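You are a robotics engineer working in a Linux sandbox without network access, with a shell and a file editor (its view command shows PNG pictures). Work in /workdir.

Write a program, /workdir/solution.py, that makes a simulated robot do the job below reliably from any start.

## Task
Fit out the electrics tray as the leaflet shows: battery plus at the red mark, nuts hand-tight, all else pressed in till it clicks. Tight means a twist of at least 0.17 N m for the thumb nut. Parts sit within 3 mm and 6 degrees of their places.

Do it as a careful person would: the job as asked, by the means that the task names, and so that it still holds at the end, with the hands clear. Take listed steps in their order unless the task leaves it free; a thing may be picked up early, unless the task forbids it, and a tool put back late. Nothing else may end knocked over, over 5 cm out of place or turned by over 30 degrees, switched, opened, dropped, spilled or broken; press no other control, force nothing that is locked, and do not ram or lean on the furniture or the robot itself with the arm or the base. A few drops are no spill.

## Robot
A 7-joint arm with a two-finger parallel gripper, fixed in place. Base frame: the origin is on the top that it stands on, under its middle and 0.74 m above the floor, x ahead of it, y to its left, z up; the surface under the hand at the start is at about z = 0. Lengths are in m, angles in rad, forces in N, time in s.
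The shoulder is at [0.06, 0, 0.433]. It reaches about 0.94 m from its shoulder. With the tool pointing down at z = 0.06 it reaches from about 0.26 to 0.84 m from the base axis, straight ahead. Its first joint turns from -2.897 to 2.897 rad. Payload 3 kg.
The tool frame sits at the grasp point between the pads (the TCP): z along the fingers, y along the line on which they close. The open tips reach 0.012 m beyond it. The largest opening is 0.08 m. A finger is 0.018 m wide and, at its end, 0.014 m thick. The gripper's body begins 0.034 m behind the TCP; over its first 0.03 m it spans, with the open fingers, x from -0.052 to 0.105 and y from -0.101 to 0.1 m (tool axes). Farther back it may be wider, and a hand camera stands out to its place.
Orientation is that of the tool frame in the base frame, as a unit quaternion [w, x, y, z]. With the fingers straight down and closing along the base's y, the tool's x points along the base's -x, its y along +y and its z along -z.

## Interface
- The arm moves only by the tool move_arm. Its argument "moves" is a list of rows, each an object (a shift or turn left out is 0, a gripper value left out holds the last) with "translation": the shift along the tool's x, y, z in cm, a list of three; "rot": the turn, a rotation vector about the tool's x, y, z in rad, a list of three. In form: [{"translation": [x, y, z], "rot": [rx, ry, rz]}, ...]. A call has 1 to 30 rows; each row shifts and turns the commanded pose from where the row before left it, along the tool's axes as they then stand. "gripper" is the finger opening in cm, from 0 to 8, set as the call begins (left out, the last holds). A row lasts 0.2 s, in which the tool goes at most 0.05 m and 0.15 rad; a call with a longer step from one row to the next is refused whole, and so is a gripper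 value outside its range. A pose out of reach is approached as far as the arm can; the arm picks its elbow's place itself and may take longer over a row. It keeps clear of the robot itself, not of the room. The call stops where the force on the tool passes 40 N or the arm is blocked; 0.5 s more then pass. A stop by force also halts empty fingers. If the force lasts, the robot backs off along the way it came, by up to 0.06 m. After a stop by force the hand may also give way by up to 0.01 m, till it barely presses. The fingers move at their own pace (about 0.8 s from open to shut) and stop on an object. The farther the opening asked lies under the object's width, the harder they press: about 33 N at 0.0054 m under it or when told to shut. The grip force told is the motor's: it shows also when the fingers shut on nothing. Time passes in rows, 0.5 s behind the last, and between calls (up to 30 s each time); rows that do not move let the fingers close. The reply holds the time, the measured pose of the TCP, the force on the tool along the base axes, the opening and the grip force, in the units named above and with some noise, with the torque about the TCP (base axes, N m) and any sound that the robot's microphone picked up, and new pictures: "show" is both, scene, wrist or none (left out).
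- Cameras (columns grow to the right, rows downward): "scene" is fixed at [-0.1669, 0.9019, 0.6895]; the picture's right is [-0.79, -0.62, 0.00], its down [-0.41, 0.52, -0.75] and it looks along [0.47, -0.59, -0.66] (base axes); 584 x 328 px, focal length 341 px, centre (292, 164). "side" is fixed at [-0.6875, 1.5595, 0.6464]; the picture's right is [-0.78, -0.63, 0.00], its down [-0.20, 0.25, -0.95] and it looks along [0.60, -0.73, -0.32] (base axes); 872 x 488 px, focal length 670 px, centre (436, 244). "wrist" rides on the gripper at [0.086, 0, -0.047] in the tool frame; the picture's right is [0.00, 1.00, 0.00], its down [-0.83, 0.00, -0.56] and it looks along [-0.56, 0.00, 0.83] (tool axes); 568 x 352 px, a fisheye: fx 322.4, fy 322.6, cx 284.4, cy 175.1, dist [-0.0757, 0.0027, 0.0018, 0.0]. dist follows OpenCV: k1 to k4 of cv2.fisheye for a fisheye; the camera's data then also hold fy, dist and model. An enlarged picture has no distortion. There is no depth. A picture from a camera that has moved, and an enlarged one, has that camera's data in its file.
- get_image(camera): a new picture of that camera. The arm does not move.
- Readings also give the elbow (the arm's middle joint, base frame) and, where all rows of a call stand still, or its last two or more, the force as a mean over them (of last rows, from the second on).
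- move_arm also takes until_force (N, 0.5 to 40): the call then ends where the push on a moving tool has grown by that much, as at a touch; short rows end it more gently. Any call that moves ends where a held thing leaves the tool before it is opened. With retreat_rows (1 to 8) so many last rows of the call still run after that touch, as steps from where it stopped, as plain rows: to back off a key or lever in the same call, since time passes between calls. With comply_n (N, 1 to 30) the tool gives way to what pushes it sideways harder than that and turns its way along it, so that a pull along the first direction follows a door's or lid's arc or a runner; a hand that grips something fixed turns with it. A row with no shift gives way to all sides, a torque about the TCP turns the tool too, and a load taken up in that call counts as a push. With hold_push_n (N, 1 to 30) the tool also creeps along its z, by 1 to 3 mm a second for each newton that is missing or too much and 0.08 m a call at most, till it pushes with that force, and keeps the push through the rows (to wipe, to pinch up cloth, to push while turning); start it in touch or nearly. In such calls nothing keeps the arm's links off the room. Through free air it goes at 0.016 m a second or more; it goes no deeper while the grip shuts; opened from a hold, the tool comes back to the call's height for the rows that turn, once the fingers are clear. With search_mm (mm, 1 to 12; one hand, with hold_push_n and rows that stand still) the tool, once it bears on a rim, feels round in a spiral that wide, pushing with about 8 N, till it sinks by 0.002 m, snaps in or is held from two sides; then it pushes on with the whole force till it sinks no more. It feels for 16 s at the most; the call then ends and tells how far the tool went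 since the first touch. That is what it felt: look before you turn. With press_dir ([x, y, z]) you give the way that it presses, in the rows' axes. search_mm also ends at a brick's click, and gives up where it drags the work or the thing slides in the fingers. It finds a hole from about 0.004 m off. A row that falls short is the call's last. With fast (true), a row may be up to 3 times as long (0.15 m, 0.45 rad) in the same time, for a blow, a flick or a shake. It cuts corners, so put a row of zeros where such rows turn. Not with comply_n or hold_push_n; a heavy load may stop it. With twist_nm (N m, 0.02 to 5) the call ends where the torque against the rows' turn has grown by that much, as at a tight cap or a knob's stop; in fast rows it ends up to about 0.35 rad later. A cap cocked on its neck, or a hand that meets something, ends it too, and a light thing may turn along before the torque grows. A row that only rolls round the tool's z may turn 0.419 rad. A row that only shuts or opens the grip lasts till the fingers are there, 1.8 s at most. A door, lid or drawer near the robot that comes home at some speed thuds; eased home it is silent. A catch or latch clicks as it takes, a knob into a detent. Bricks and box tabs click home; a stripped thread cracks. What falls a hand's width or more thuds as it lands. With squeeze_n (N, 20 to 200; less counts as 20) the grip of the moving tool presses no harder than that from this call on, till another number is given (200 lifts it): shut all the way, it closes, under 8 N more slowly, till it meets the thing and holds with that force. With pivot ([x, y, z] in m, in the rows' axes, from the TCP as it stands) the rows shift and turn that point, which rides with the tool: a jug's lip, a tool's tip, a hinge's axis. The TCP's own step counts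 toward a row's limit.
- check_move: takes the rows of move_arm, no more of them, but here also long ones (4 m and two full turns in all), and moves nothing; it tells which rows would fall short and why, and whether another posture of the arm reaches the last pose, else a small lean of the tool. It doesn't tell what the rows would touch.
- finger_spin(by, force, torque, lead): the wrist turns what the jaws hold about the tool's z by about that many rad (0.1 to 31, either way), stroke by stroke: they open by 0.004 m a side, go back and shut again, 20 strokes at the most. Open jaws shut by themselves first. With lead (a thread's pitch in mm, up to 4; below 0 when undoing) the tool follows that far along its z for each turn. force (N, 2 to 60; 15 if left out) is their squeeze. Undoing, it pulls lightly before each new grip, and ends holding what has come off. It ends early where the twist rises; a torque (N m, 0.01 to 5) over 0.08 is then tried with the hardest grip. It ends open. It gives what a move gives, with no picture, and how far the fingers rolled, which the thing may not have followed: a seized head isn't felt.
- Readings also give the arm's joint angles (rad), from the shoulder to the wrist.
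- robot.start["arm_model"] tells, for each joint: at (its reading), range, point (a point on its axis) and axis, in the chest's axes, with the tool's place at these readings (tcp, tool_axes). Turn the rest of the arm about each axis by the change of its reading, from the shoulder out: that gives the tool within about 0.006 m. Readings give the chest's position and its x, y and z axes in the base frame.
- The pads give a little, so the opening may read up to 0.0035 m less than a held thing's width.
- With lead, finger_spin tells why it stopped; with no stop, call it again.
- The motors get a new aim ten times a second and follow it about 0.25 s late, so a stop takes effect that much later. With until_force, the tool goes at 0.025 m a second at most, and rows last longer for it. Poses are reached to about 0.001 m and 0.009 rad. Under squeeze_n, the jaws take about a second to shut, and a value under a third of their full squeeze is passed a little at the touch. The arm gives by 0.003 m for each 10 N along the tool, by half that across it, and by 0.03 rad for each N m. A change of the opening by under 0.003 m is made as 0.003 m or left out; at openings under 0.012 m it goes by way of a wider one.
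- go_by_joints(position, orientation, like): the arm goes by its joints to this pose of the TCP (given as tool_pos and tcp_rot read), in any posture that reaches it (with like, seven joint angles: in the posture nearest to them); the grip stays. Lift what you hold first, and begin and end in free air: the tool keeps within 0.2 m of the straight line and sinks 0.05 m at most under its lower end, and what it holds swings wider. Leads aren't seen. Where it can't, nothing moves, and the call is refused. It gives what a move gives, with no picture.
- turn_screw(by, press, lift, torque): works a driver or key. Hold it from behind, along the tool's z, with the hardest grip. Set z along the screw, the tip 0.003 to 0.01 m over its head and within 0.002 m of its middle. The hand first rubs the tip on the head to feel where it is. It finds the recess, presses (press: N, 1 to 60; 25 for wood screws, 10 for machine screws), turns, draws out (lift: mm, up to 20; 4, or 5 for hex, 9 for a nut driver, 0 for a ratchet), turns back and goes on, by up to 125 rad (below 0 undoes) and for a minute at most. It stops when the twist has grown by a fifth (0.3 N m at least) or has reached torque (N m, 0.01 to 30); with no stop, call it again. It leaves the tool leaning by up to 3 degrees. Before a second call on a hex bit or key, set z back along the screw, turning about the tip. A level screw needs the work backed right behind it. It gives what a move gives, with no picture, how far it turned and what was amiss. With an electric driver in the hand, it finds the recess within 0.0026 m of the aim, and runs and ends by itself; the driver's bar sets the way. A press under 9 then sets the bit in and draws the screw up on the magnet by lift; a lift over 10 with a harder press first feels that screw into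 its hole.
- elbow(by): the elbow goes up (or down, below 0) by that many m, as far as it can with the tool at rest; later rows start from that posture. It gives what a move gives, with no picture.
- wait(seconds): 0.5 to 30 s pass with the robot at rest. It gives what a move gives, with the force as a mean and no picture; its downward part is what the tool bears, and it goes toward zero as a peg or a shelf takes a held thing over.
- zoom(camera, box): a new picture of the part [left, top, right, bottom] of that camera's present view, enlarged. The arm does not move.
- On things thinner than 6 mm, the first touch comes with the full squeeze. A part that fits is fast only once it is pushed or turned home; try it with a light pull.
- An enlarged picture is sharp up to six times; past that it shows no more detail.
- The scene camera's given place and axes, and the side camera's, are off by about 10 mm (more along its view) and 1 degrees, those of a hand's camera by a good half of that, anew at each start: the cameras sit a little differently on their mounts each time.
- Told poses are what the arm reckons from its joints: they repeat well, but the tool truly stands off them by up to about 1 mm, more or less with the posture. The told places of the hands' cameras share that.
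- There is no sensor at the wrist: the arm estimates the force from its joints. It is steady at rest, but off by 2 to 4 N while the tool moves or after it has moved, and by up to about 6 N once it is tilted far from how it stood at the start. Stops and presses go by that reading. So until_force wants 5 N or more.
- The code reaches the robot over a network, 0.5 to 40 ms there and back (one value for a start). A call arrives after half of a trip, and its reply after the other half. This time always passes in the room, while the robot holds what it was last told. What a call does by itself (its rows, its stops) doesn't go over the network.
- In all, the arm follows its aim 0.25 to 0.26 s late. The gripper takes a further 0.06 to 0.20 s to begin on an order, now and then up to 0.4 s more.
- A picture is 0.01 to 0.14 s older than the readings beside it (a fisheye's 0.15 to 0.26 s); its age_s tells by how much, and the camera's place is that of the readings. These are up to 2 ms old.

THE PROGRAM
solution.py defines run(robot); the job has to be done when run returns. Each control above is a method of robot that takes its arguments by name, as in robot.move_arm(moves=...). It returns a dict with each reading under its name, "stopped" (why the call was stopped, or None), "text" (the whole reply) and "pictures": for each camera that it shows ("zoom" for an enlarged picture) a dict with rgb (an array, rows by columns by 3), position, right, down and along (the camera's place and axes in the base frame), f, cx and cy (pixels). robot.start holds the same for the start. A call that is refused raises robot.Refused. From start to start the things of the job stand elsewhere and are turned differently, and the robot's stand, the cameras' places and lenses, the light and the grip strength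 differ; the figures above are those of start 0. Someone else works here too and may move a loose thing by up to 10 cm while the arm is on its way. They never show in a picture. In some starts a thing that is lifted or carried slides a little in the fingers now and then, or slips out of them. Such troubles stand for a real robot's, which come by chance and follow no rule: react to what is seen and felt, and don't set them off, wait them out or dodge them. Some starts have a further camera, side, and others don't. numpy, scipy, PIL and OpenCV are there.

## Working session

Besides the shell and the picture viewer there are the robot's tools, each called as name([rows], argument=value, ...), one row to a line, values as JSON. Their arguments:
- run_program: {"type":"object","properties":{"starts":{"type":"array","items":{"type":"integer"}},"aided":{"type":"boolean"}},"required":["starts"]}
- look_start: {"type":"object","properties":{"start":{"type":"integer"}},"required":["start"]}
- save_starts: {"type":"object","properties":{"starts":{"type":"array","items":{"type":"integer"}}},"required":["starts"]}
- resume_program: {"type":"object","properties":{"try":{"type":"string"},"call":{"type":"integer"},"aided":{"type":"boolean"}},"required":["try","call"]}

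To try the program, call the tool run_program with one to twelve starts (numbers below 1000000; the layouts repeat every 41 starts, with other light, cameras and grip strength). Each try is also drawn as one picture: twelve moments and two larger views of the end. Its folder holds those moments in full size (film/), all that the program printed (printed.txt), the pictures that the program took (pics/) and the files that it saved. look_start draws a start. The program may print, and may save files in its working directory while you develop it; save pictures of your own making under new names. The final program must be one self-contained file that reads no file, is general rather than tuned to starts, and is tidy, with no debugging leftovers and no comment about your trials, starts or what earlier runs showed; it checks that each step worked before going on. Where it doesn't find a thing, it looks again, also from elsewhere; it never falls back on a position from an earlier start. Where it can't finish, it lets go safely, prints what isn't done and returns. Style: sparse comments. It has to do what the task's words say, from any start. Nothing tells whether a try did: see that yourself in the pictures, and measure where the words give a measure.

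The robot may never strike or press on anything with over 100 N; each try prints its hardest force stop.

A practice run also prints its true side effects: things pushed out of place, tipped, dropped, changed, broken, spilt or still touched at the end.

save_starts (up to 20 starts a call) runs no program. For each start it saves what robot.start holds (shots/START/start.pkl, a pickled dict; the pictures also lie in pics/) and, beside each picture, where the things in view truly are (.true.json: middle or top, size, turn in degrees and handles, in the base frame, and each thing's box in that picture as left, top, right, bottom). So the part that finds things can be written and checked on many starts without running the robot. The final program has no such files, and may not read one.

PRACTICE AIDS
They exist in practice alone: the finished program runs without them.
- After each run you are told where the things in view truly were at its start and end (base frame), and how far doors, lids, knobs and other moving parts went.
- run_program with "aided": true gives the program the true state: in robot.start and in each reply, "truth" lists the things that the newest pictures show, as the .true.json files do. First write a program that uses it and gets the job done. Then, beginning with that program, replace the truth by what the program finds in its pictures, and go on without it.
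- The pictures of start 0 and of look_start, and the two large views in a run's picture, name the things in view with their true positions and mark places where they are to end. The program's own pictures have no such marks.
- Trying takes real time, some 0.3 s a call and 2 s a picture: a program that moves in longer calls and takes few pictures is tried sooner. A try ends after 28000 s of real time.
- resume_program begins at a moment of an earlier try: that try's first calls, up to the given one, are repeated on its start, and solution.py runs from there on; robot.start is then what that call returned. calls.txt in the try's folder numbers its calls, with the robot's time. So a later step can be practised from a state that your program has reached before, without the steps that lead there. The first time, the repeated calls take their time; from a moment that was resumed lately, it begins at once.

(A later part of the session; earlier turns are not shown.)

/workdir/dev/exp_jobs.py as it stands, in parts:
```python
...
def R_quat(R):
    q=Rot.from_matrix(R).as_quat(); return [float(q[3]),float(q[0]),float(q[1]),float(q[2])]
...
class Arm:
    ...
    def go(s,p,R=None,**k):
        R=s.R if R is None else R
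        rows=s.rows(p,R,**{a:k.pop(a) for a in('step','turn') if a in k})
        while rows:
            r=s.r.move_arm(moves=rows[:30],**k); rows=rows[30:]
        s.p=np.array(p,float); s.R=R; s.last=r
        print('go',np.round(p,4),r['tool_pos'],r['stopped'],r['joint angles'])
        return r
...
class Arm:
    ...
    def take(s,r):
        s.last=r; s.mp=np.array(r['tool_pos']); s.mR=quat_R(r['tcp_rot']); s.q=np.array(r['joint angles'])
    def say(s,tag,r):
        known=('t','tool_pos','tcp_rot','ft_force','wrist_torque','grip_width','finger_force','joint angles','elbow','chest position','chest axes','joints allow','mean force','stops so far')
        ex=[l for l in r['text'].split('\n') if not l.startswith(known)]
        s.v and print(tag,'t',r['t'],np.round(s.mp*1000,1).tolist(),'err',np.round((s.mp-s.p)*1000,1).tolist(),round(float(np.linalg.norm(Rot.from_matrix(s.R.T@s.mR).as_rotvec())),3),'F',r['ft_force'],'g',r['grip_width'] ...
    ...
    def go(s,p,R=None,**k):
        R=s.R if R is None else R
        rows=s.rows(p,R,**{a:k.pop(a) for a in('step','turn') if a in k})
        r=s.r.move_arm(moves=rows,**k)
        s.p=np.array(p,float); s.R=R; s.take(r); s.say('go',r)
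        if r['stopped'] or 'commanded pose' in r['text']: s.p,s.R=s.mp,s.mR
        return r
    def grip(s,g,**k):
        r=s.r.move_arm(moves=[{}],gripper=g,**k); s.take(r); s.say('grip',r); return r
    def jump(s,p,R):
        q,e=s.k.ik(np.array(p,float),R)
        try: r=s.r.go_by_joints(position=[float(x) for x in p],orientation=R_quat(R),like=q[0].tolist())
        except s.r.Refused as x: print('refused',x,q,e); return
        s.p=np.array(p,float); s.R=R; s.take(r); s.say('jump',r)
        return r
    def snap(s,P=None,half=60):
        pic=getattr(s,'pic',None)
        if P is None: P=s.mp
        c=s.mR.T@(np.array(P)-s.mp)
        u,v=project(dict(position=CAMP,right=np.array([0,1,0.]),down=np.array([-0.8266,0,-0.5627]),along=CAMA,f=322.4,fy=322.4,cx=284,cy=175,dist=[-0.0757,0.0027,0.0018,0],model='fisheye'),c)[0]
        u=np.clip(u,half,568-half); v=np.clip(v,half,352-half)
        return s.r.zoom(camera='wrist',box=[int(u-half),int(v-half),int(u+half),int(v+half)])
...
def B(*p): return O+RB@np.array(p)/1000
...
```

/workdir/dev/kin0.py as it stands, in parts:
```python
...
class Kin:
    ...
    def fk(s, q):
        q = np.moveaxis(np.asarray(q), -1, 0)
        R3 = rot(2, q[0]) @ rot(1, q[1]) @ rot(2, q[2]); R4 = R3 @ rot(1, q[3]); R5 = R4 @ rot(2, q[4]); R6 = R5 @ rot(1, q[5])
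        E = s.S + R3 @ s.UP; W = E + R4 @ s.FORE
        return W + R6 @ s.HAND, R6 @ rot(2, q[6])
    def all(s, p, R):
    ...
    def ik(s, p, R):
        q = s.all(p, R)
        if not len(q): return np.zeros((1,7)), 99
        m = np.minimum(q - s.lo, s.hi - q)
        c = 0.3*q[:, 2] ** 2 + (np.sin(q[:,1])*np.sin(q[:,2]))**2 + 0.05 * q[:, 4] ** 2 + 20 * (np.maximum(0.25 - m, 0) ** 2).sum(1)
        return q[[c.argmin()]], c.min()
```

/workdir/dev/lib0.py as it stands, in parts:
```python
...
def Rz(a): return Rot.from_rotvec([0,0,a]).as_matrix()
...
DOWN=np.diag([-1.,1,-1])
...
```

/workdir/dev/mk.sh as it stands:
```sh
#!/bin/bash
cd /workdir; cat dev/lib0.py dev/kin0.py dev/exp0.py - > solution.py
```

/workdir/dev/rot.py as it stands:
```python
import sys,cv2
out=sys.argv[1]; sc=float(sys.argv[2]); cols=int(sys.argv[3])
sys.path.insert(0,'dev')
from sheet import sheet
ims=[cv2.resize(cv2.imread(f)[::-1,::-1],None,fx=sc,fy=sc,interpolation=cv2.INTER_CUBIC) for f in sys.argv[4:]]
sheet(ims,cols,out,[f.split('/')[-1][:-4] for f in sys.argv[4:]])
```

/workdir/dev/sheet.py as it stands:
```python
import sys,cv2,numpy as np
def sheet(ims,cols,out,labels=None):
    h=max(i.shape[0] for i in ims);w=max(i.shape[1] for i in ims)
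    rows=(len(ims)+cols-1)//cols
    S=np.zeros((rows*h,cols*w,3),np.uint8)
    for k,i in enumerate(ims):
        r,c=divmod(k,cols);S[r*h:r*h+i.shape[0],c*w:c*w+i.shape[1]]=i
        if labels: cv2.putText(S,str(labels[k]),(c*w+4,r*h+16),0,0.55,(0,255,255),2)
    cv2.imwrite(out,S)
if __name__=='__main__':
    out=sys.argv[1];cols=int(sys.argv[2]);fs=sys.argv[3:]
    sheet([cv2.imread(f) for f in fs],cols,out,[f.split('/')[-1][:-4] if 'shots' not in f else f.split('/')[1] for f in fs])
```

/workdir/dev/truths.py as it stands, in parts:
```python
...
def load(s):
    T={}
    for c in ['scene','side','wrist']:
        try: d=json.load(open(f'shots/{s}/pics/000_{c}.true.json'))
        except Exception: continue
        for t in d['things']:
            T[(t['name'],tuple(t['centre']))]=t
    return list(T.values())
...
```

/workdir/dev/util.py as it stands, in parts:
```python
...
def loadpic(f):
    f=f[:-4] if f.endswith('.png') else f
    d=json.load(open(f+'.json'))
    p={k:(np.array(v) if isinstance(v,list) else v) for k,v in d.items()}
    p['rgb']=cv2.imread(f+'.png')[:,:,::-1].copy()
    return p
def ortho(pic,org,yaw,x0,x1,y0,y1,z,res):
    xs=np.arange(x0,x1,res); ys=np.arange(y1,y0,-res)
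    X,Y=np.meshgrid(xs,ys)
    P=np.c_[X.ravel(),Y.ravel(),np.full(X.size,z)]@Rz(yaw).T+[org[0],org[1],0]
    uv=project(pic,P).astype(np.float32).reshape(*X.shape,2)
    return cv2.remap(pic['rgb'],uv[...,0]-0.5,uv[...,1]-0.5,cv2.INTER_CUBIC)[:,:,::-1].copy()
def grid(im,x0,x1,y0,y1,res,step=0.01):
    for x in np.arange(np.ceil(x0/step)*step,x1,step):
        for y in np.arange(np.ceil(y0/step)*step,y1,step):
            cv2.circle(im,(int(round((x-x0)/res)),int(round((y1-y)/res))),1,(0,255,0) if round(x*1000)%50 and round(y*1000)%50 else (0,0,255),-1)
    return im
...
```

resume_program(try="021_start5", call=8)

```text
start 5: the program ran to its end; ended at 21 s after 6 calls; force stops 0; side effects: el fuse is still touched; picture: runs/022_start5/film.png
truly, at the start (base frame, m): scooter battery middle [0.395, 0.645, 0.056], turned -90.0 degrees; hold-down bar middle [0.325, 0.645, 0.022], turned -90.0 degrees; five amp fuse middle [0.305, 0.083, 0.012], turned -7.0 degrees; ten amp fuse middle [0.305, 0.122, 0.012], turned -177.0 degrees; fifteen amp fuse middle [0.275, 0.045, 0.018], turned -90.0 degrees; ten amp fuse middle [0.275, 0.138, 0.018], turned -90.0 degrees; twenty amp fuse middle [0.362, 0.083, 0.012], turned -8.0 degrees; thirty amp fuse middle [0.353, 0.012, 0.007], turned -90.0 degrees; thumb nut middle [0.223, 0.726, 0.017], turned 176.0 degrees; thumb nut middle [0.246, 0.604, 0.017], turned 89.0 degrees; terminal cap middle [0.225, 0.807, 0.008], turned -158.0 degrees; terminal cap middle [0.235, 0.561, 0.017], turned -91.0 degrees; square relay middle [0.475, 0.192, 0.012], turned -81.0 degrees; square relay middle [0.335, 0.125, 0.028], turned -90.0 degrees; ignition unit middle [0.4, 0.175, 0.036], turned -90.0 degrees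; finned regulator middle [0.4, 0.08, 0.028], turned -90.0 degrees
truly, at the end (base frame, m): scooter battery middle [0.395, 0.645, 0.056], turned -90.0 degrees; hold-down bar middle [0.325, 0.645, 0.022], turned -90.0 degrees; five amp fuse middle [0.305, 0.083, 0.012], turned -7.0 degrees; ten amp fuse middle [0.305, 0.122, 0.012], turned -177.0 degrees; fifteen amp fuse middle [0.304, 0.28, 0.135], turned -90.0 degrees; ten amp fuse middle [0.275, 0.138, 0.018], turned -90.0 degrees; twenty amp fuse middle [0.362, 0.083, 0.012], turned -8.0 degrees; thumb nut middle [0.223, 0.726, 0.017], turned 176.0 degrees; thumb nut middle [0.246, 0.604, 0.017], turned 89.0 degrees; terminal cap middle [0.225, 0.807, 0.008], turned -158.0 degrees; terminal cap middle [0.235, 0.561, 0.017], turned -91.0 degrees; square relay middle [0.475, 0.192, 0.012], turned -81.0 degrees; square relay middle [0.335, 0.125, 0.028], turned -90.0 degrees; ignition unit middle [0.4, 0.175, 0.036], turned -90.0 degrees; finned regulator middle [0.4, 0.08, 0.028], turned -90.0 degrees; round flasher middle [0.396, -0.075, 0.014], turned 100.0 degrees
[0.2926 0.3616 0.149 ] [ 1.34   0.653 -0.469  2.03  -2.604 -0.572  2.065] [0.1538, 0.2351, 0.639]
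would fall short: row 1, 2, 3, 4, 5 (row 1: joint 6, 7 at its end (1 is at the shoulder); short by 0.03 m and 0.017 rad; another posture of the arm reaches the last pose)
ok [0.2739 0.0787 0.15  ] [0.613, 0.258, -0.445, 2.738, -2.566, -0.204, 1.183]
ok [0.2739 0.0437 0.2   ] [1.508, 0.307, -1.552, 2.84, -2.32, -0.424, 0.749]
ok [0.3039 0.1787 0.15  ] [1.237, 0.454, -0.808, 2.573, -2.185, -0.4, 1.14]
ok [0.3039 0.2787 0.15  ] [1.51, 0.641, -0.85, 2.33, -2.171, -0.574, 1.457]
[0.3039 0.5537 0.25  ] it found no way there; nothing moved
```

```bash
cd /workdir; python3 - <<'EOF'
exec(open('dev/lib0.py').read());exec(open('dev/kin0.py').read())
k=Kin({})
R=Rz(np.pi/2)@DOWN
for p in [(0.2739,0.0437,0.15),(0.2739,0.0437,0.034),(0.2739,0.1677,0.15),(0.2739,0.0437,0.25),(0.21,0.12,0.15)]:
    q,c=k.ik(np.array(p),R); print(p,np.round(q,2),c)
    Q=k.all(np.array(p),R); Q=Q[np.abs(Q[:,2])<1.5]
    print(len(Q)); print(np.round(Q[::max(1,len(Q)//8)],2))
import pickle
d=pickle.load(open('shots/5/start.pkl','rb')); print(d['joint angles'],d['tool_pos'])
EOF
```

```text
(0.2739, 0.0437, 0.15) [[ 0.47  0.24 -0.49  2.79 -2.47 -0.18  0.9 ]] 0.3918646448795134
100
[[ 1.26  0.58 -1.29  2.99 -1.53 -0.56 -0.03]
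 [-0.18  0.24  0.66  2.84  2.25 -0.18 -3.36]
 [-0.31  0.24  0.84  2.9   2.   -0.19 -3.07]
 [-0.54  0.28  1.08  2.97  1.73 -0.25 -2.79]
 [ 0.83  0.25 -0.97  2.94 -1.85 -0.21  0.16]
 [ 0.66  0.24 -0.76  2.87 -2.1  -0.19  0.45]
 [ 0.54  0.24 -0.59  2.82 -2.34 -0.18  0.74]
 [ 0.43  0.24 -0.43  2.77 -2.57 -0.18  1.02]
 [ 0.34  0.24 -0.26  2.74 -2.79 -0.18  1.31]]
(0.2739, 0.0437, 0.034) [[-0.35  0.67  0.22  2.66 -2.47  0.23  0.74]] 0.3397782701133119
155
[[ 0.64  0.67 -0.16  2.64  2.56  0.18 -3.62]
 [ 1.06  0.72 -0.4   2.71  2.32  0.36 -3.17]
 [ 1.67  0.99 -0.71  2.8   2.21  0.75 -2.71]
 [ 2.28  1.49 -0.75  2.89  2.36  1.3  -2.26]
 [-1.94  1.54  0.73  2.9  -2.4   1.36 -0.53]
 [-1.34  1.04  0.74  2.81 -2.22  0.81 -0.08]
 [-0.72  0.74  0.44  2.72 -2.29  0.39  0.38]
 [-0.28  0.67  0.18  2.64 -2.53  0.2   0.83]
 [-0.01  0.66  0.06  2.59 -2.82  0.12  1.29]]
(0.2739, 0.1677, 0.15) [[ 0.96  0.34 -0.44  2.59 -2.61 -0.28  1.6 ]] 0.41734140818001086
157
[[ 2.37  0.56 -1.25  2.92  1.53  0.53 -1.92]
 [ 1.1   0.1  -0.2   3.02  0.8   0.03 -1.47]
 [-0.45  0.18  0.78  2.96 -1.2   0.13 -0.05]
 [ 0.34  0.34  0.47  2.6   2.57 -0.28 -3.36]
 [ 0.07  0.39  0.82  2.68  2.16 -0.33 -2.91]
 [ 2.66  1.32 -1.29  2.94  1.8   1.26 -1.85]
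 [ 1.43  0.46 -1.    2.73 -1.94 -0.41  0.88]
 [ 1.1   0.35 -0.63  2.63 -2.38 -0.3   1.33]
 [ 0.87  0.33 -0.31  2.57 -2.77 -0.27  1.79]]
(0.2739, 0.0437, 0.25) [[-1.05 -0.27  1.08  2.78 -2.67 -0.54  1.17]] 1.7611452721704026
17
[[-1.15 -0.34  1.13  2.8  -2.55 -0.57  1.02]
 [-1.12 -0.32  1.12  2.79 -2.59 -0.56  1.07]
 [-1.09 -0.29  1.1   2.79 -2.63 -0.55  1.12]
 [-1.05 -0.27  1.08  2.78 -2.67 -0.54  1.17]
 [-1.02 -0.25  1.06  2.77 -2.7  -0.54  1.21]
 [-0.97 -0.23  1.03  2.77 -2.74 -0.53  1.26]
 [-0.93 -0.21  0.99  2.76 -2.78 -0.52  1.31]
 [-0.87 -0.19  0.95  2.76 -2.82 -0.52  1.36]
 [-0.81 -0.18  0.9   2.76 -2.86 -0.51  1.41]]
(0.21, 0.12, 0.15) [[ 0.82  0.19 -0.35  2.84 -2.62 -0.13  1.53]] 0.4499531298971279
111
[[ 0.59  0.2   0.2   2.81  2.84 -0.14 -3.62]
 [ 0.53  0.19  0.35  2.84  2.62 -0.13 -3.31]
 [ 0.48  0.18  0.49  2.89  2.38 -0.12 -3.  ]
 [ 0.44  0.16  0.59  2.95  2.15 -0.11 -2.69]
 [ 0.57  0.12  0.53  3.02  1.9  -0.06 -2.38]
 [ 0.89  0.14 -0.61  2.98 -2.04 -0.09  0.76]
 [ 0.89  0.17 -0.54  2.92 -2.28 -0.12  1.07]
 [ 0.84  0.19 -0.41  2.86 -2.51 -0.13  1.38]
 [ 0.78  0.2  -0.27  2.82 -2.74 -0.14  1.69]]
[0.141, 0.154, 0.002, 2.396, 0.0, 0.592, 0.141] [0.5553, 0.0713, 0.2527]
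```

```bash
cd /workdir; python3 - <<'EOF'
exec(open('dev/lib0.py').read());exec(open('dev/kin0.py').read())
k=Kin({})
R=Rz(np.pi/2)@DOWN
def path(a,b):
    a=np.array(a);b=np.array(b)
    Q=a+np.linspace(0,1,9)[:,None]*(b-a); P,Rr=k.fk(Q)
    print(np.round(a,2),np.round(b,2)); print('  z',np.round(P[:,2],3),'tilt',np.round(np.degrees(np.arccos(-Rr[:,2,2]))))
    d=P[-1]-P[0]; e=P-P[0]; print('  dev',np.round(np.linalg.norm(e-np.outer(e@d/(d@d+1e-9),d),axis=1),3))
path([1.51,0.641,-0.85,2.33,-2.171,-0.574,1.457],k.ik(np.array([0.3039,0.5537,0.25]),R)[0][0])
path(k.ik(np.array([0.2739,0.0437,0.15]),R)[0][0],k.ik(np.array([0.3039,0.5537,0.15]),R)[0][0])
path(k.ik(np.array([0.2739,0.1677,0.1]),R)[0][0],k.ik(np.array([0.236,0.406,0.16]),R)[0][0])
print('accepted')
path([0.141, 0.154, 0.002, 2.396, 0.0, 0.592, 0.141],k.ik(np.array([0.2739,0.0437,0.15]),R)[0][0])
path([1.74, 0.57, 0.02, 2.16, -1.09, 0.98, -0.48],[1.3, 0.52, 0.05, 2.19, 0.94, 0.89, -2.57])
EOF
```

```text
[ 1.51  0.64 -0.85  2.33 -2.17 -0.57  1.46] [ 1.15  0.41  0.    2.01 -0.    0.72 -0.41]
  z [0.15  0.145 0.155 0.172 0.192 0.21  0.223 0.235 0.25 ] tilt [ 0. 12. 22. 28. 30. 28. 22. 13.  0.]
  dev [0.    0.039 0.067 0.086 0.097 0.097 0.083 0.051 0.   ]
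[ 0.47  0.24 -0.49  2.79 -2.47 -0.18  0.9 ] [ 1.15  0.61  0.    1.99 -0.    0.54 -0.41]
  z [0.15  0.142 0.141 0.145 0.15  0.153 0.154 0.152 0.15 ] tilt [ 0.  8. 15. 20. 22. 21. 17. 10.  0.]
  dev [0.    0.068 0.122 0.158 0.173 0.166 0.134 0.078 0.   ]
[ 0.27  0.4   0.07  2.75 -1.83  0.03  0.59] [ 1.17  0.29 -0.01  2.57  0.01  0.28 -0.41]
  z [0.1   0.103 0.108 0.115 0.123 0.131 0.141 0.15  0.16 ] tilt [0. 3. 5. 6. 7. 7. 5. 3. 0.]
  dev [0.    0.022 0.039 0.05  0.054 0.051 0.042 0.024 0.   ]
accepted
[0.14 0.15 0.   2.4  0.   0.59 0.14] [ 0.47  0.24 -0.49  2.79 -2.47 -0.18  0.9 ]
  z [0.253 0.239 0.226 0.211 0.194 0.176 0.161 0.151 0.15 ] tilt [ 0.  9. 16. 20. 22. 20. 15.  9.  0.]
  dev [0.    0.021 0.031 0.035 0.037 0.04  0.038 0.026 0.   ]
[ 1.74  0.57  0.02  2.16 -1.09  0.98 -0.48] [ 1.3   0.52  0.05  2.19  0.94  0.89 -2.57]
  z [0.139 0.13  0.124 0.121 0.12  0.123 0.129 0.138 0.148] tilt [48. 42. 36. 32. 29. 30. 32. 36. 42.]
  dev [0.    0.027 0.047 0.06  0.064 0.059 0.046 0.026 0.   ]
```

```bash
cd /workdir
python3 - <<'EOF'
s=open('dev/exp0.py').read()
a=s.index("        try: r=s.r.go_by_joints"); b=s.index("        s.p=np.array(p,float); s.R=R; s.take(r); s.say('jump'")
s=s[:a]+"        r=s.hop(np.array(p,float),R,q[0],0)\n"+s[b:]
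s=s.replace("    def snap(s","""    def hop(s,p,R,q,d):
        try: r=s.r.go_by_joints(position=[float(x) for x in p],orientation=R_quat(R),like=q.tolist()); s.take(r); return r
        except s.r.Refused as x:
            print('refused',d,x)
            if d>2: raise
            m=(s.q+q)/2; s.hop(*s.k.fk(m),m,d+1); return s.hop(p,R,q,d+1)
    def snap(s""")
open('dev/exp0.py','w').write(s)
EOF
sed -n '/^import time$/,$p' dev/exp_jobs.py | sed 's/0\.15/0.18/g' | dev/mk.sh
```

```text
(no output)
```

run_program(starts=[5], aided=true)

```text
start 5: the program ran to its end; ended at 189 s after 171 calls; force stops 1, the hardest at 40 N; side effects: none; picture: runs/023_start5/film.png
truly, at the start (base frame, m): scooter battery middle [0.395, 0.645, 0.056], turned -90.0 degrees; hold-down bar middle [0.325, 0.645, 0.022], turned -90.0 degrees; five amp fuse middle [0.305, 0.083, 0.012], turned -7.0 degrees; ten amp fuse middle [0.305, 0.122, 0.012], turned -177.0 degrees; fifteen amp fuse middle [0.275, 0.045, 0.018], turned -90.0 degrees; ten amp fuse middle [0.275, 0.138, 0.018], turned -90.0 degrees; twenty amp fuse middle [0.362, 0.083, 0.012], turned -8.0 degrees; thirty amp fuse middle [0.353, 0.012, 0.007], turned -90.0 degrees; thumb nut middle [0.223, 0.726, 0.017], turned 176.0 degrees; thumb nut middle [0.246, 0.604, 0.017], turned 89.0 degrees; terminal cap middle [0.225, 0.807, 0.008], turned -158.0 degrees; terminal cap middle [0.235, 0.561, 0.017], turned -91.0 degrees; square relay middle [0.475, 0.192, 0.012], turned -81.0 degrees; square relay middle [0.335, 0.125, 0.028], turned -90.0 degrees; ignition unit middle [0.4, 0.175, 0.036], turned -90.0 degrees; finned regulator middle [0.4, 0.08, 0.028], turned -90.0 degrees
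truly, at the end (base frame, m): scooter battery middle [0.395, 0.645, 0.056], turned -90.0 degrees; hold-down bar middle [0.325, 0.645, 0.022], turned -90.0 degrees; five amp fuse middle [0.305, 0.083, 0.012], turned -7.0 degrees; ten amp fuse middle [0.305, 0.122, 0.012], turned -177.0 degrees; fifteen amp fuse middle [0.237, 0.448, 0.034], turned 92.0 degrees; ten amp fuse middle [0.275, 0.138, 0.018], turned -90.0 degrees; thirty amp fuse middle [0.353, 0.012, 0.007], turned -90.0 degrees; thumb nut middle [0.223, 0.726, 0.017], turned 176.0 degrees; thumb nut middle [0.246, 0.604, 0.017], turned 89.0 degrees; terminal cap middle [0.225, 0.807, 0.008], turned -158.0 degrees; terminal cap middle [0.235, 0.561, 0.017], turned -91.0 degrees; square relay middle [0.475, 0.192, 0.012], turned -81.0 degrees; square relay middle [0.289, 0.415, 0.044], turned 90.0 degrees; ignition unit middle [0.343, 0.322, 0.052], turned -90.0 degrees; finned regulator middle [0.245, 0.285, 0.044], turned 180.0 degrees; round flasher middle [0.396, -0.075, 0.014], turned 100.0 degrees
fifteen
refused 0 it found no way there; nothing moved
refused 1 it found no way there; nothing moved
   fifteen ([0.304, 0.555, 0.018], -90.0, 2, [0.009, 0.028]) [0.3039 0.5537 0.015 ]
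   F [0.5, 2.7, 1.8] [0.2361 0.4474 0.0542] False
   fifteen ([0.239, 0.448, 0.041], 96.0, 15, [0.029, 0.052]) [0.2359 0.4467 0.039 ]
   7.5:8 7.5:10 7.2:12 6.9:14 5.9:15 4.1:17 0.2:9* snap -0.3:13 -0.5:16 -0.6:18 -0.7:21 -0.6:23 -1.0:25
   fifteen ([0.237, 0.448, 0.034], 92.0, 1, [0.025, 0.044]) [0.2359 0.4467 0.039 ]
relay
refused 0 it found no way there; nothing moved
refused 1 it found no way there; nothing moved
refused 2 it found no way there; nothing moved
   F [-0.5, 2.8, 0.9] [0.2879 0.4146 0.0654] False
   relay ([0.289, 0.415, 0.048], 90.0, 1, [0.028, 0.067]) [0.2879 0.4137 0.058 ]
   4.8:-0 3.9:1 3.7:5 3.6:8 3.5:10 2.0:9 1.3:9* snap 0.2:10 0.2:12 0.2:15 0.2:20 0.2:23 0.2:26
   relay ([0.289, 0.415, 0.044], 90.0, 0, [0.025, 0.063]) [0.2879 0.4137 0.058 ]
flasher
   F [-0.2, -0.2, 0.8] [0.2876 0.3487 0.0687] False
   flasher None [0.2879 0.3487 0.062 ]
   4.5:0 3.5:0 1.9:0 0.8:0 -0.4:0 -1.8:0 -2.8:0 -4.0:1 -5.1:1 -6.4:2 -7.5:2 -8.5:1 -10.0:1 -11.2:0
   flasher None [0.2879 0.3487 0.062 ]
regul
   F [-1.0, 4.2, -1.4] [0.2438 0.2849 0.0648] False
   regul ([0.245, 0.285, 0.045], 180.0, 0, [0.026, 0.064]) [0.2439 0.2837 0.058 ]
   3.9:1 2.8:0 2.0:0 1.6:1 0.4:-0* snap 0.3:7 0.3:10 0.2:16 0.2:20 0.2:23 0.2:25 0.2:28
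   regul ([0.245, 0.285, 0.044], 180.0, 0, [0.025, 0.063]) [0.2439 0.2837 0.058 ]
ignition
   F [-2.9, 2.3, 21.6] [0.3421 0.2859 0.0881] False
   ignition ([0.343, 0.322, 0.052], -90.0, 91, [0.025, 0.078]) [0.3419 0.2837 0.074 ]
   3.9:2 2.8:1 1.8:1 0.9:1 -0.1:0 -1.4:1 -2.9:1 -3.8:1 -5.2:1 -6.7:1 -7.9:1 -9.0:0 -9.8:1 -11.3:1
   ignition ([0.343, 0.322, 0.052], -90.0, 91, [0.025, 0.078]) [0.3419 0.2837 0.074 ]
```

```bash
cd /workdir; python3 dev/rot.py viz/a.png 0.55 4 $(ls runs/023_start5/pics/*zoom.png)
```

```text
(no output)
```

View /workdir/viz/a.png

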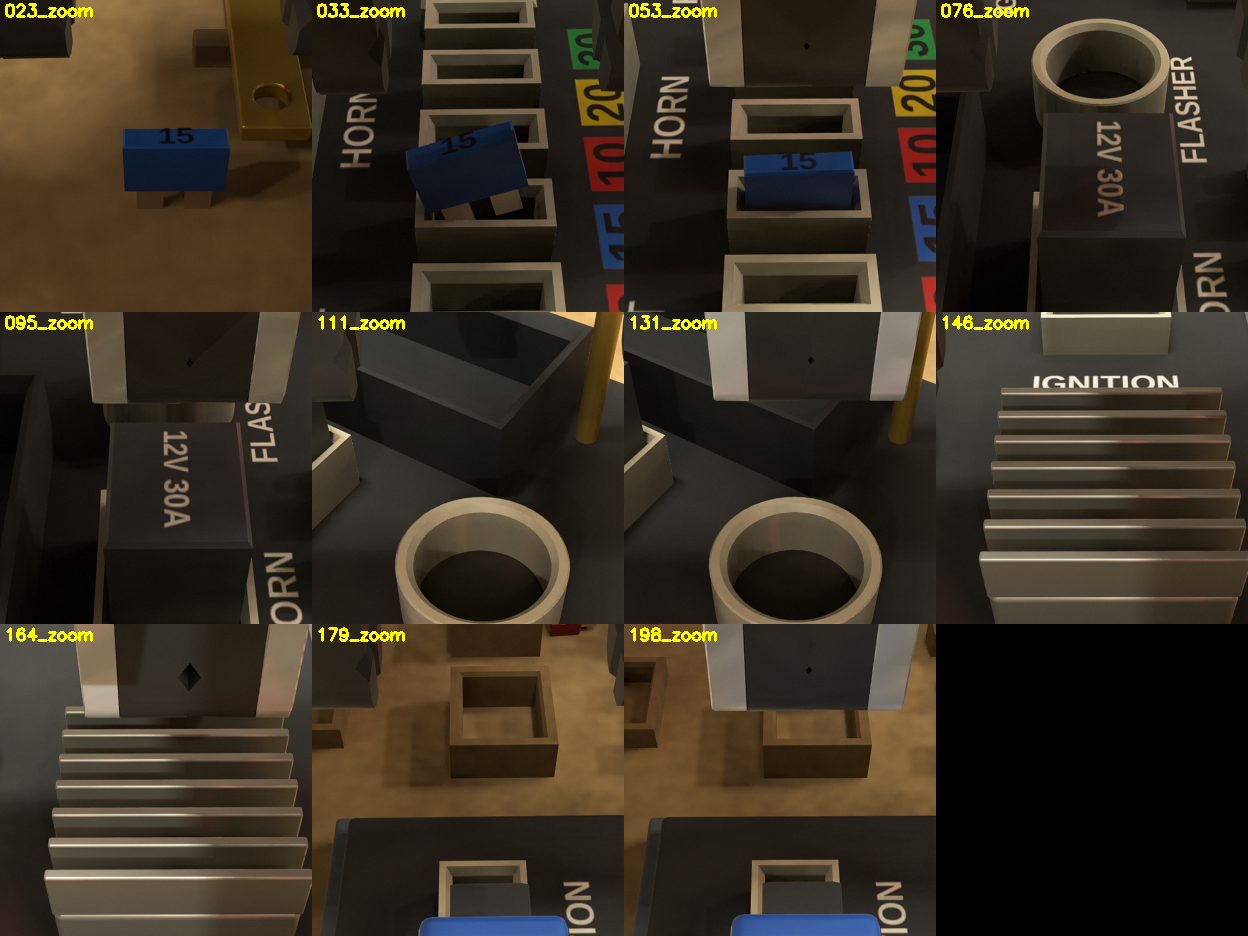

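```bash
cd /workdir
grep -n joints runs/023_start5/calls.txt | tail -4; dev/mk.sh <<'EOF'
def run(robot):
    A=Arm(robot); A.v=False
    def tr(P,name,half=70):
        z=A.snap(P,half=half); t=[t for t in z['truth'] if name in t['name']]
        t=min(t,key=lambda t:np.linalg.norm(np.array(t['centre'])-P)) if t else None
        print('  ',name,t and (t['centre'],t['yaw'],t['tilt'],t['foot_top_z']),np.round(P,4),A.mp)
    def to(P,yaw,z=0.18):
        A.go([*A.p[:2],0.18]); A.jump([P[0],P[1],z],RB@Rz(yaw)@DOWN)
    def down(X,Y,z0,z1):
        out=[]
        for h in np.arange(z0,z1,-2):
            r=A.go(B(X,Y,h)); out.append('%.1f:%.0f%s'%(A.mp[2]*1000,r['ft_force'][2],'*' if 'heard' in r['text'] else ''))
            if r['ft_force'][2]>12: break
        print('  ',*out)
    A.grip(3.5)
    for yaw in (np.pi/2,-np.pi/2):
        to(B(205,115,0),yaw,0.12); tr(B(205,115,40),'ign')
    to(B(95,58,0),np.pi/2,0.10);tr(B(95,58,30),'ign',40)
    to(B(205,115,0),np.pi); A.go(B(205,115,61),step=0.02); A.grip(0)
    to(B(95,58,0),np.pi); A.go(B(95,58,97)); tr(A.mp-[0,0,0.03],'ign',110); down(95,58,93,82)
    to(B(95,58,0),0); A.go(B(95,58,97)); tr(A.mp-[0,0,0.03],'ign',110); down(95,58,93,72); tr(A.mp-[0,0,0.03],'ign',110)
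    A.go(B(95,58,97));down(96.5,58,93,72); tr(A.mp-[0,0,0.03],'ign',110)
EOF
```

```text
108:108 130.2 s go_by_joints
114:114 140.2 s go_by_joints
137:137 161.5 s go_by_joints
143:143 170.7 s go_by_joints
```

run_program(starts=[5], aided=true)

```text
start 5: the program ran to its end; ended at 44 s after 41 calls; force stops 0; side effects: el spark is still touched; picture: runs/024_start5/film.png
truly, at the start (base frame, m): scooter battery middle [0.395, 0.645, 0.056], turned -90.0 degrees; hold-down bar middle [0.325, 0.645, 0.022], turned -90.0 degrees; five amp fuse middle [0.305, 0.083, 0.012], turned -7.0 degrees; ten amp fuse middle [0.305, 0.122, 0.012], turned -177.0 degrees; fifteen amp fuse middle [0.275, 0.045, 0.018], turned -90.0 degrees; ten amp fuse middle [0.275, 0.138, 0.018], turned -90.0 degrees; twenty amp fuse middle [0.362, 0.083, 0.012], turned -8.0 degrees; thirty amp fuse middle [0.353, 0.012, 0.007], turned -90.0 degrees; thumb nut middle [0.223, 0.726, 0.017], turned 176.0 degrees; thumb nut middle [0.246, 0.604, 0.017], turned 89.0 degrees; terminal cap middle [0.225, 0.807, 0.008], turned -158.0 degrees; terminal cap middle [0.235, 0.561, 0.017], turned -91.0 degrees; square relay middle [0.475, 0.192, 0.012], turned -81.0 degrees; square relay middle [0.335, 0.125, 0.028], turned -90.0 degrees; ignition unit middle [0.4, 0.175, 0.036], turned -90.0 degrees; finned regulator middle [0.4, 0.08, 0.028], turned -90.0 degrees
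truly, at the end (base frame, m): scooter battery middle [0.395, 0.645, 0.056], turned -90.0 degrees; hold-down bar middle [0.325, 0.645, 0.022], turned -90.0 degrees; five amp fuse middle [0.305, 0.083, 0.012], turned -9.0 degrees; ten amp fuse middle [0.305, 0.122, 0.012], turned -174.0 degrees; fifteen amp fuse middle [0.275, 0.045, 0.018], turned -90.0 degrees; ten amp fuse middle [0.275, 0.138, 0.018], turned -90.0 degrees; twenty amp fuse middle [0.362, 0.083, 0.012], turned -9.0 degrees; thirty amp fuse middle [0.353, 0.012, 0.007], turned -90.0 degrees; thumb nut middle [0.223, 0.726, 0.017], turned 176.0 degrees; thumb nut middle [0.246, 0.604, 0.017], turned 89.0 degrees; terminal cap middle [0.225, 0.807, 0.008], turned -158.0 degrees; terminal cap middle [0.235, 0.561, 0.017], turned -91.0 degrees; square relay middle [0.475, 0.192, 0.012], turned -81.0 degrees; square relay middle [0.335, 0.125, 0.028], turned -90.0 degrees; ignition unit middle [0.342, 0.28, 0.064], turned 90.0 degrees; finned regulator middle [0.4, 0.08, 0.028], turned -90.0 degrees
   ign ([0.4, 0.175, 0.036], -90.0, 0, [0.009, 0.063]) [0.3989 0.1737 0.04  ] [0.3984 0.1735 0.12  ]
   ign ([0.4, 0.175, 0.036], -90.0, 0, [0.009, 0.063]) [0.3989 0.1737 0.04  ] [0.3992 0.1738 0.1194]
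   ign ([0.4, 0.175, 0.036], -90.0, 0, [0.009, 0.063]) [0.3419 0.2837 0.03  ] [0.3421 0.2839 0.0997]
   ign ([0.342, 0.286, 0.072], -90.0, 1, [0.044, 0.099]) [0.3417 0.2841 0.0666] [0.3417 0.2841 0.0966]
   93.1:1 90.5:0 89.2:1 86.9:0 84.9:0 83.0:1
   ign ([0.342, 0.282, 0.072], 90.0, 1, [0.045, 0.099]) [0.3419 0.2835 0.0673] [0.3419 0.2835 0.0973]
   93.2:1 90.9:1 89.3:-0 89.1:6 89.1:12
   ign ([0.342, 0.282, 0.064], 90.0, 1, [0.037, 0.091]) [0.3423 0.2838 0.0591] [0.3423 0.2838 0.0891]
   93.1:-0 90.9:-0 89.2:-0 89.1:6 89.1:13
   ign ([0.342, 0.28, 0.064], 90.0, 1, [0.037, 0.091]) [0.3423 0.2824 0.0591] [0.3423 0.2824 0.0891]
```

```bash
cd /workdir; python3 dev/rot.py viz/a.png 0.55 4 $(ls runs/024_start5/pics/*zoom.png)
```

```text
(no output)
```

View /workdir/viz/a.png

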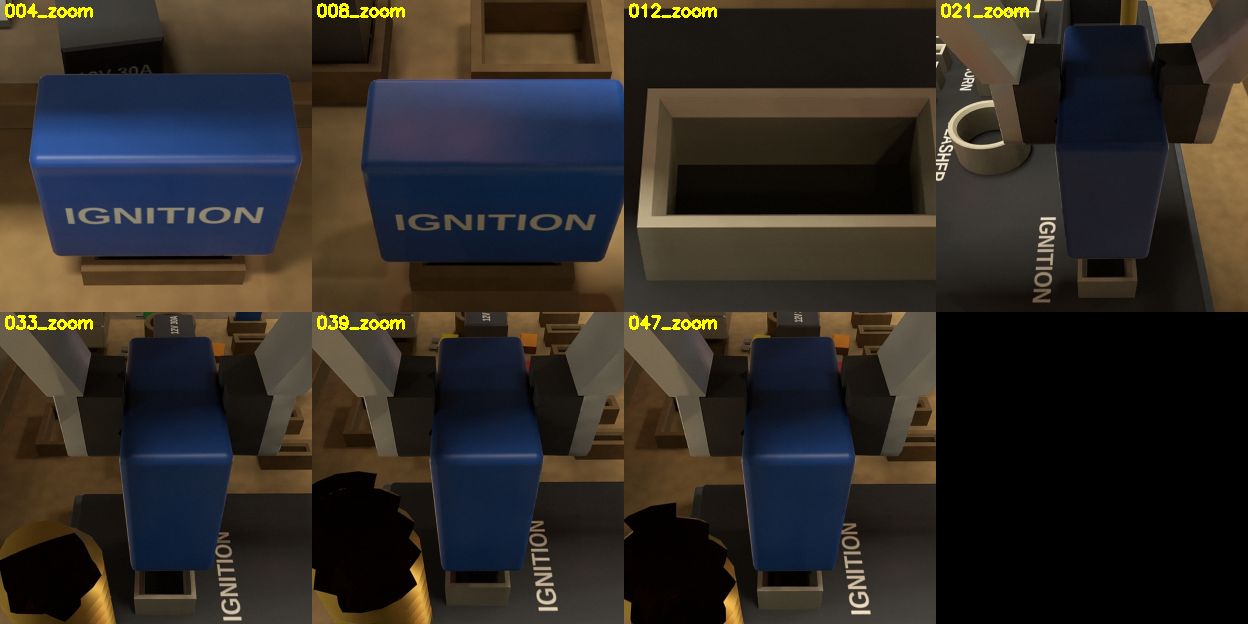

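```bash
cd /workdir; sed -n '60,$p' dev/ba.py; python3 - <<'EOF'
import sys; sys.path.insert(0,'dev')
from util import *
import pickle
d=pickle.load(open('dev/ba3.pkl','rb')); print(type(d), [getattr(x,'shape',None) for x in d] if isinstance(d,(list,tuple)) else d)
x=d[0]; print(x[:7])
def cal(p):
    R=Rot.from_matrix(np.c_[p['right'],p['down'],p['along']]).as_matrix(); p=dict(p); p['position']=p['position']+R@x[:3]; R=R@Rot.from_rotvec(x[3:6]).as_matrix(); p['right'],p['down'],p['along']=R.T; return p
p=cal(loadpic('runs/017_start3/pics/112_zoom'))
a=[grid(ortho(p,(0.2839,0.3787),-np.pi/2,-0.13,0.04,0.02,0.09,z,0.00015),-0.13,0.04,0.02,0.09,0.00015) for z in (0.110,0.119)]
cv2.imwrite('viz/a.png',np.vstack(a))
EOF
```

```text
    X,r=tri(cams(x));e=np.linalg.norm(r,axis=1);mx=np.zeros(len(tr));np.maximum.at(mx,N,e)
    w=1/np.sqrt(1+(mx[N]/max(0.7,4/2**it))**4)
    print(np.round(x[:7]*1000,2),np.median(e),(mx<1).sum())
print(np.round(x[7:].reshape(-1,6)*1000,2))
g=mx<1
print(np.histogram(X[g,2]*1000,np.arange(0,40,1)))
pickle.dump(x,open('dev/ba3.pkl','wb'))
for p,c in zip(pics,cams(x)):
    p['position']=c[0];p['right'],p['down'],p['along']=c[1].T;p['f']=c[2]
pickle.dump(pics,open('dev/pics3.pkl','wb'))
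for lo,hi in ((0.005,0.012),(0.014,0.021)):
    s=g&(X[:,2]>lo)&(X[:,2]<hi); print(s.sum(),np.linalg.lstsq(np.c_[X[s,:2]-org,np.ones(s.sum())],X[s,2],rcond=None)[0])
<class 'numpy.ndarray'> [-1.95643207e-03  2.60442095e-03 -9.81065919e-03  5.85533914e-03
 -5.78385820e-03 -4.00580537e-03  9.30017086e-04 -8.59873652e-05
 -1.31782064e-04 -1.17178133e-04 -5.22927837e-04  1.95037719e-04
  5.48520215e-05 -9.11913087e-05  3.27680476e-05  1.45801398e-04
  2.04697422e-04  1.47340753e-04 -1.39226843e-04  1.18589276e-05
  8.75882104e-06  5.25569825e-05  4.87831982e-05 -5.27696896e-05
  2.63096883e-04  7.12154561e-05 -1.44215485e-05  1.02512410e-04
  5.09414413e-05 -7.30961600e-05 -3.07992970e-05  7.92445341e-07
  1.78149444e-05 -8.20144251e-05  2.23544314e-04 -1.75318351e-04
 -1.17274725e-04 -9.80902305e-06  1.20636454e-05 -1.88929937e-05
  5.53527945e-05 -1.68323097e-05  1.18063519e-04  1.15642101e-04
  6.62633503e-05 -1.70529027e-04  4.15342656e-04 -2.05158775e-04
  2.11076228e-04  1.72450581e-05  2.47212505e-06  6.87158627e-06
  1.76526198e-05 -6.57247010e-05 -3.27394325e-05  4.06609658e-05
 -6.58230857e-05 -2.77348967e-06 -2.27885598e-04 -1.43080790e-04
 -1.17518018e-05 -7.04272615e-05  7.18857666e-05  8.36456761e-05
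  4.57476628e-04  2.89071867e-04  4.56124100e-06]Traceback (most recent call last):
  File "<stdin>", line 5, in <module>
IndexError: invalid index to scalar variable.
```

View /workdir/viz/a.png

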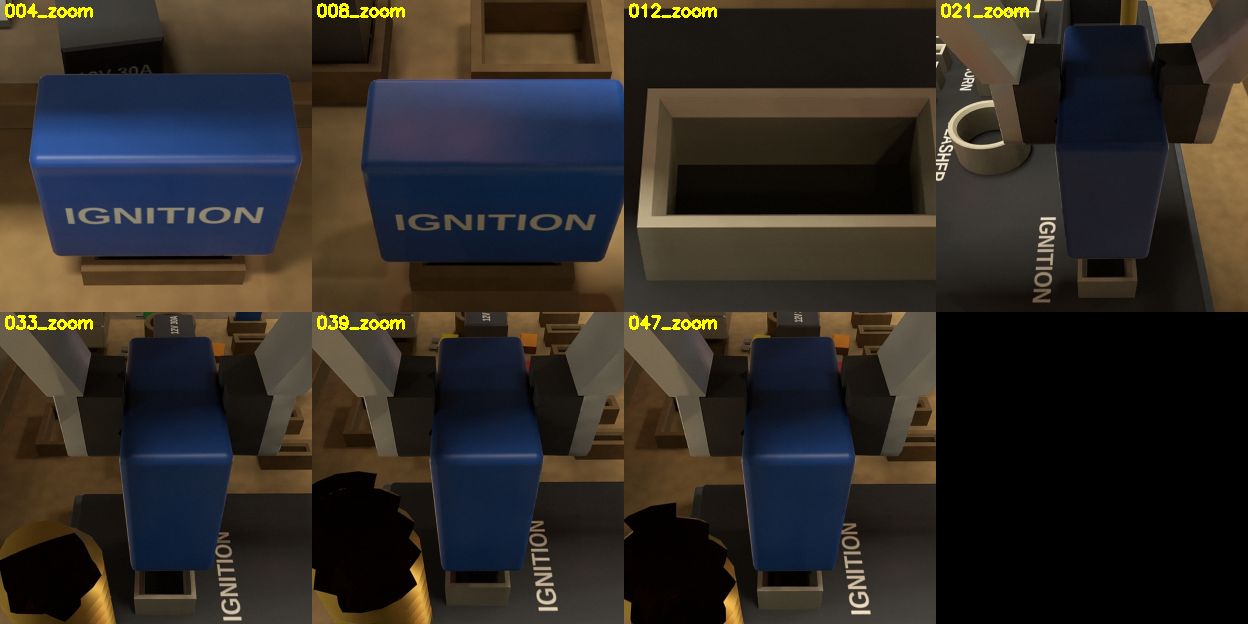

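```bash
cd /workdir; cat >> dev/util.py <<'EOF'
X3=np.array([-1.956e-3,2.604e-3,-9.811e-3,5.855e-3,-5.784e-3,-4.006e-3])
def cal(p,x=X3):
    R=Rot.from_matrix(np.c_[p['right'],p['down'],p['along']]).as_matrix(); p=dict(p); p['position']=p['position']+R@x[:3]; R=R@Rot.from_rotvec(x[3:6]).as_matrix(); p['right'],p['down'],p['along']=R.T; return p
EOF
python3 - <<'EOF'
import sys; sys.path.insert(0,'dev')
from util import *
p=cal(loadpic('runs/017_start3/pics/112_zoom'))
a=[grid(ortho(p,(0.2839,0.3787),-np.pi/2,-0.13,0.04,0.03,0.085,z,0.00015),-0.13,0.04,0.03,0.085,0.00015) for z in (0.110,0.119)]
cv2.imwrite('viz/a.png',np.vstack(a))
EOF
```

```text
(no output)
```

View /workdir/viz/a.png

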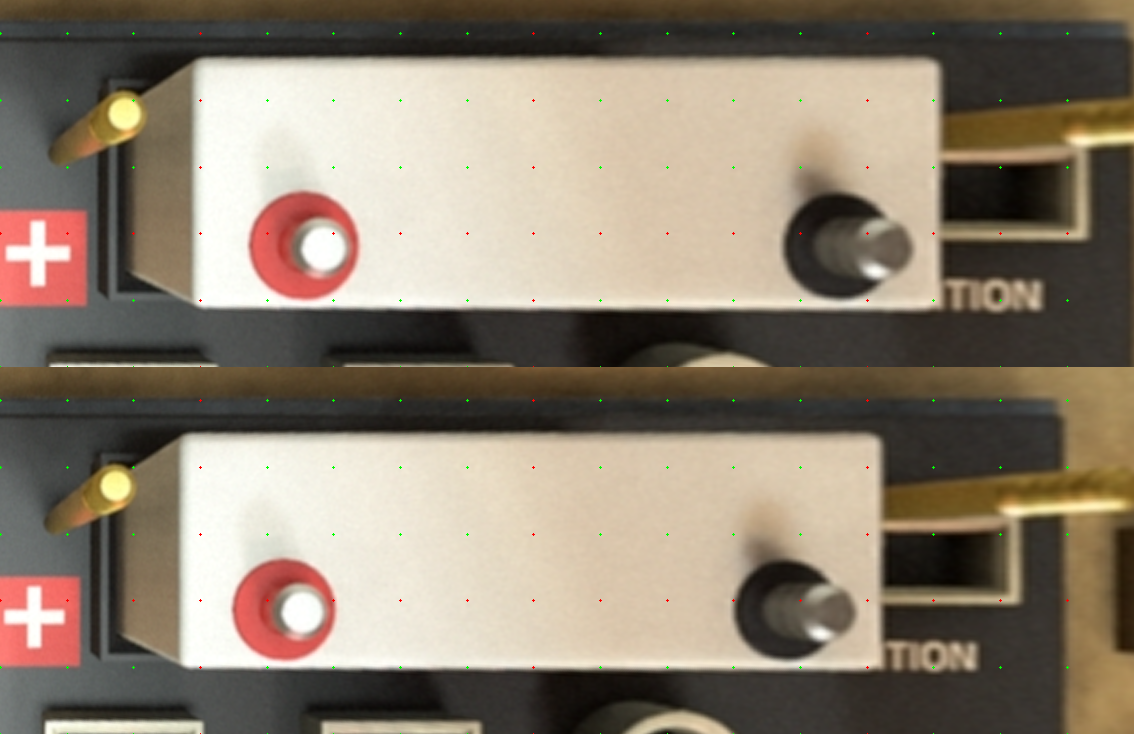

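```bash
cd /workdir; dev/mk.sh <<'EOF'
def run(robot):
    A=Arm(robot); A.v=False
    def tr(P,name,half=70):
        z=A.snap(P,half=half); t=[t for t in z['truth'] if name in t['name']]
        t=min(t,key=lambda t:np.linalg.norm(np.array(t['centre'])-P)) if t else None
        print('  ',name,t and (t['centre'],t['yaw'],t['tilt'],t['foot_top_z']),np.round(P,4),A.mp)
    def to(P,yaw,z=0.18):
        A.go([*A.p[:2],0.2]); A.jump([P[0],P[1],z],RB@Rz(yaw)@DOWN)
    def down(X,Y,z0,z1,st=1.5):
        out=[]
        for h in np.arange(z0,z1,-st):
            r=A.go(B(X,Y,h)); out.append('%.1f:%.0f%s'%(A.mp[2]*1000,r['ft_force'][2],'*'+r['text'].split('heard:')[1].split('\n')[0] if 'heard' in r['text'] else ''))
            if r['ft_force'][2]>22: break
        print('  ',*out)
    H=np.array([0.2519,0.6147,0])
    to(H,0);A.grip(2.8);A.go(H+[0,0,0.05]);tr(H+[0,0,0.015],'cap',40);A.go(H+[0,0,0.029],step=0.01);A.grip(0)
    to(B(-5,48.7,0),0);A.go(B(-5,48.7,145));tr(A.mp-[0,0,0.015],'cap');down(-5,48.7,141,120);A.grip(2.6);A.go(B(-5,48.7,160));tr(B(-5,48.7,120),'cap',40)
    to(B(320,50,0),np.pi);A.grip(4);A.go(B(320,50,80));tr(B(320,50,40),'flash');A.go(B(320,50,49),step=0.01);A.grip(0)
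    to(B(30,4,0),np.pi+1.0);A.go(B(30,4,85));tr(A.mp-[0,0,0.015],'flash',100);down(30,4,82,55,2);A.grip(4);A.go(B(30,4,110));tr(B(30,4,50),'flash')
    to(B(255,-72,0),np.pi/2*3,0.13);tr(B(255,-72,20),'cover',170);A.grip(5);A.go(B(255,-72,55));A.v=True
    A.go(B(255,-72,38),step=0.002,until_force=6)
    for P in [(255,-78),(300,-78),(340,-78),(380,-78),(420,-78),(440,-78),(440,-30)]:
        A.go(B(*P,A.p[2]*1000),step=0.004,hold_push_n=8); tr(A.mp-[0,0,0.02],'cover',170)
    A.go(A.mp+[0,0,0.08]);tr(A.mp*[1,1,0.1],'cover',170)
EOF
tail -1 runs/018_start3/calls.txt
```

```text
147 298.1 s zoom
```

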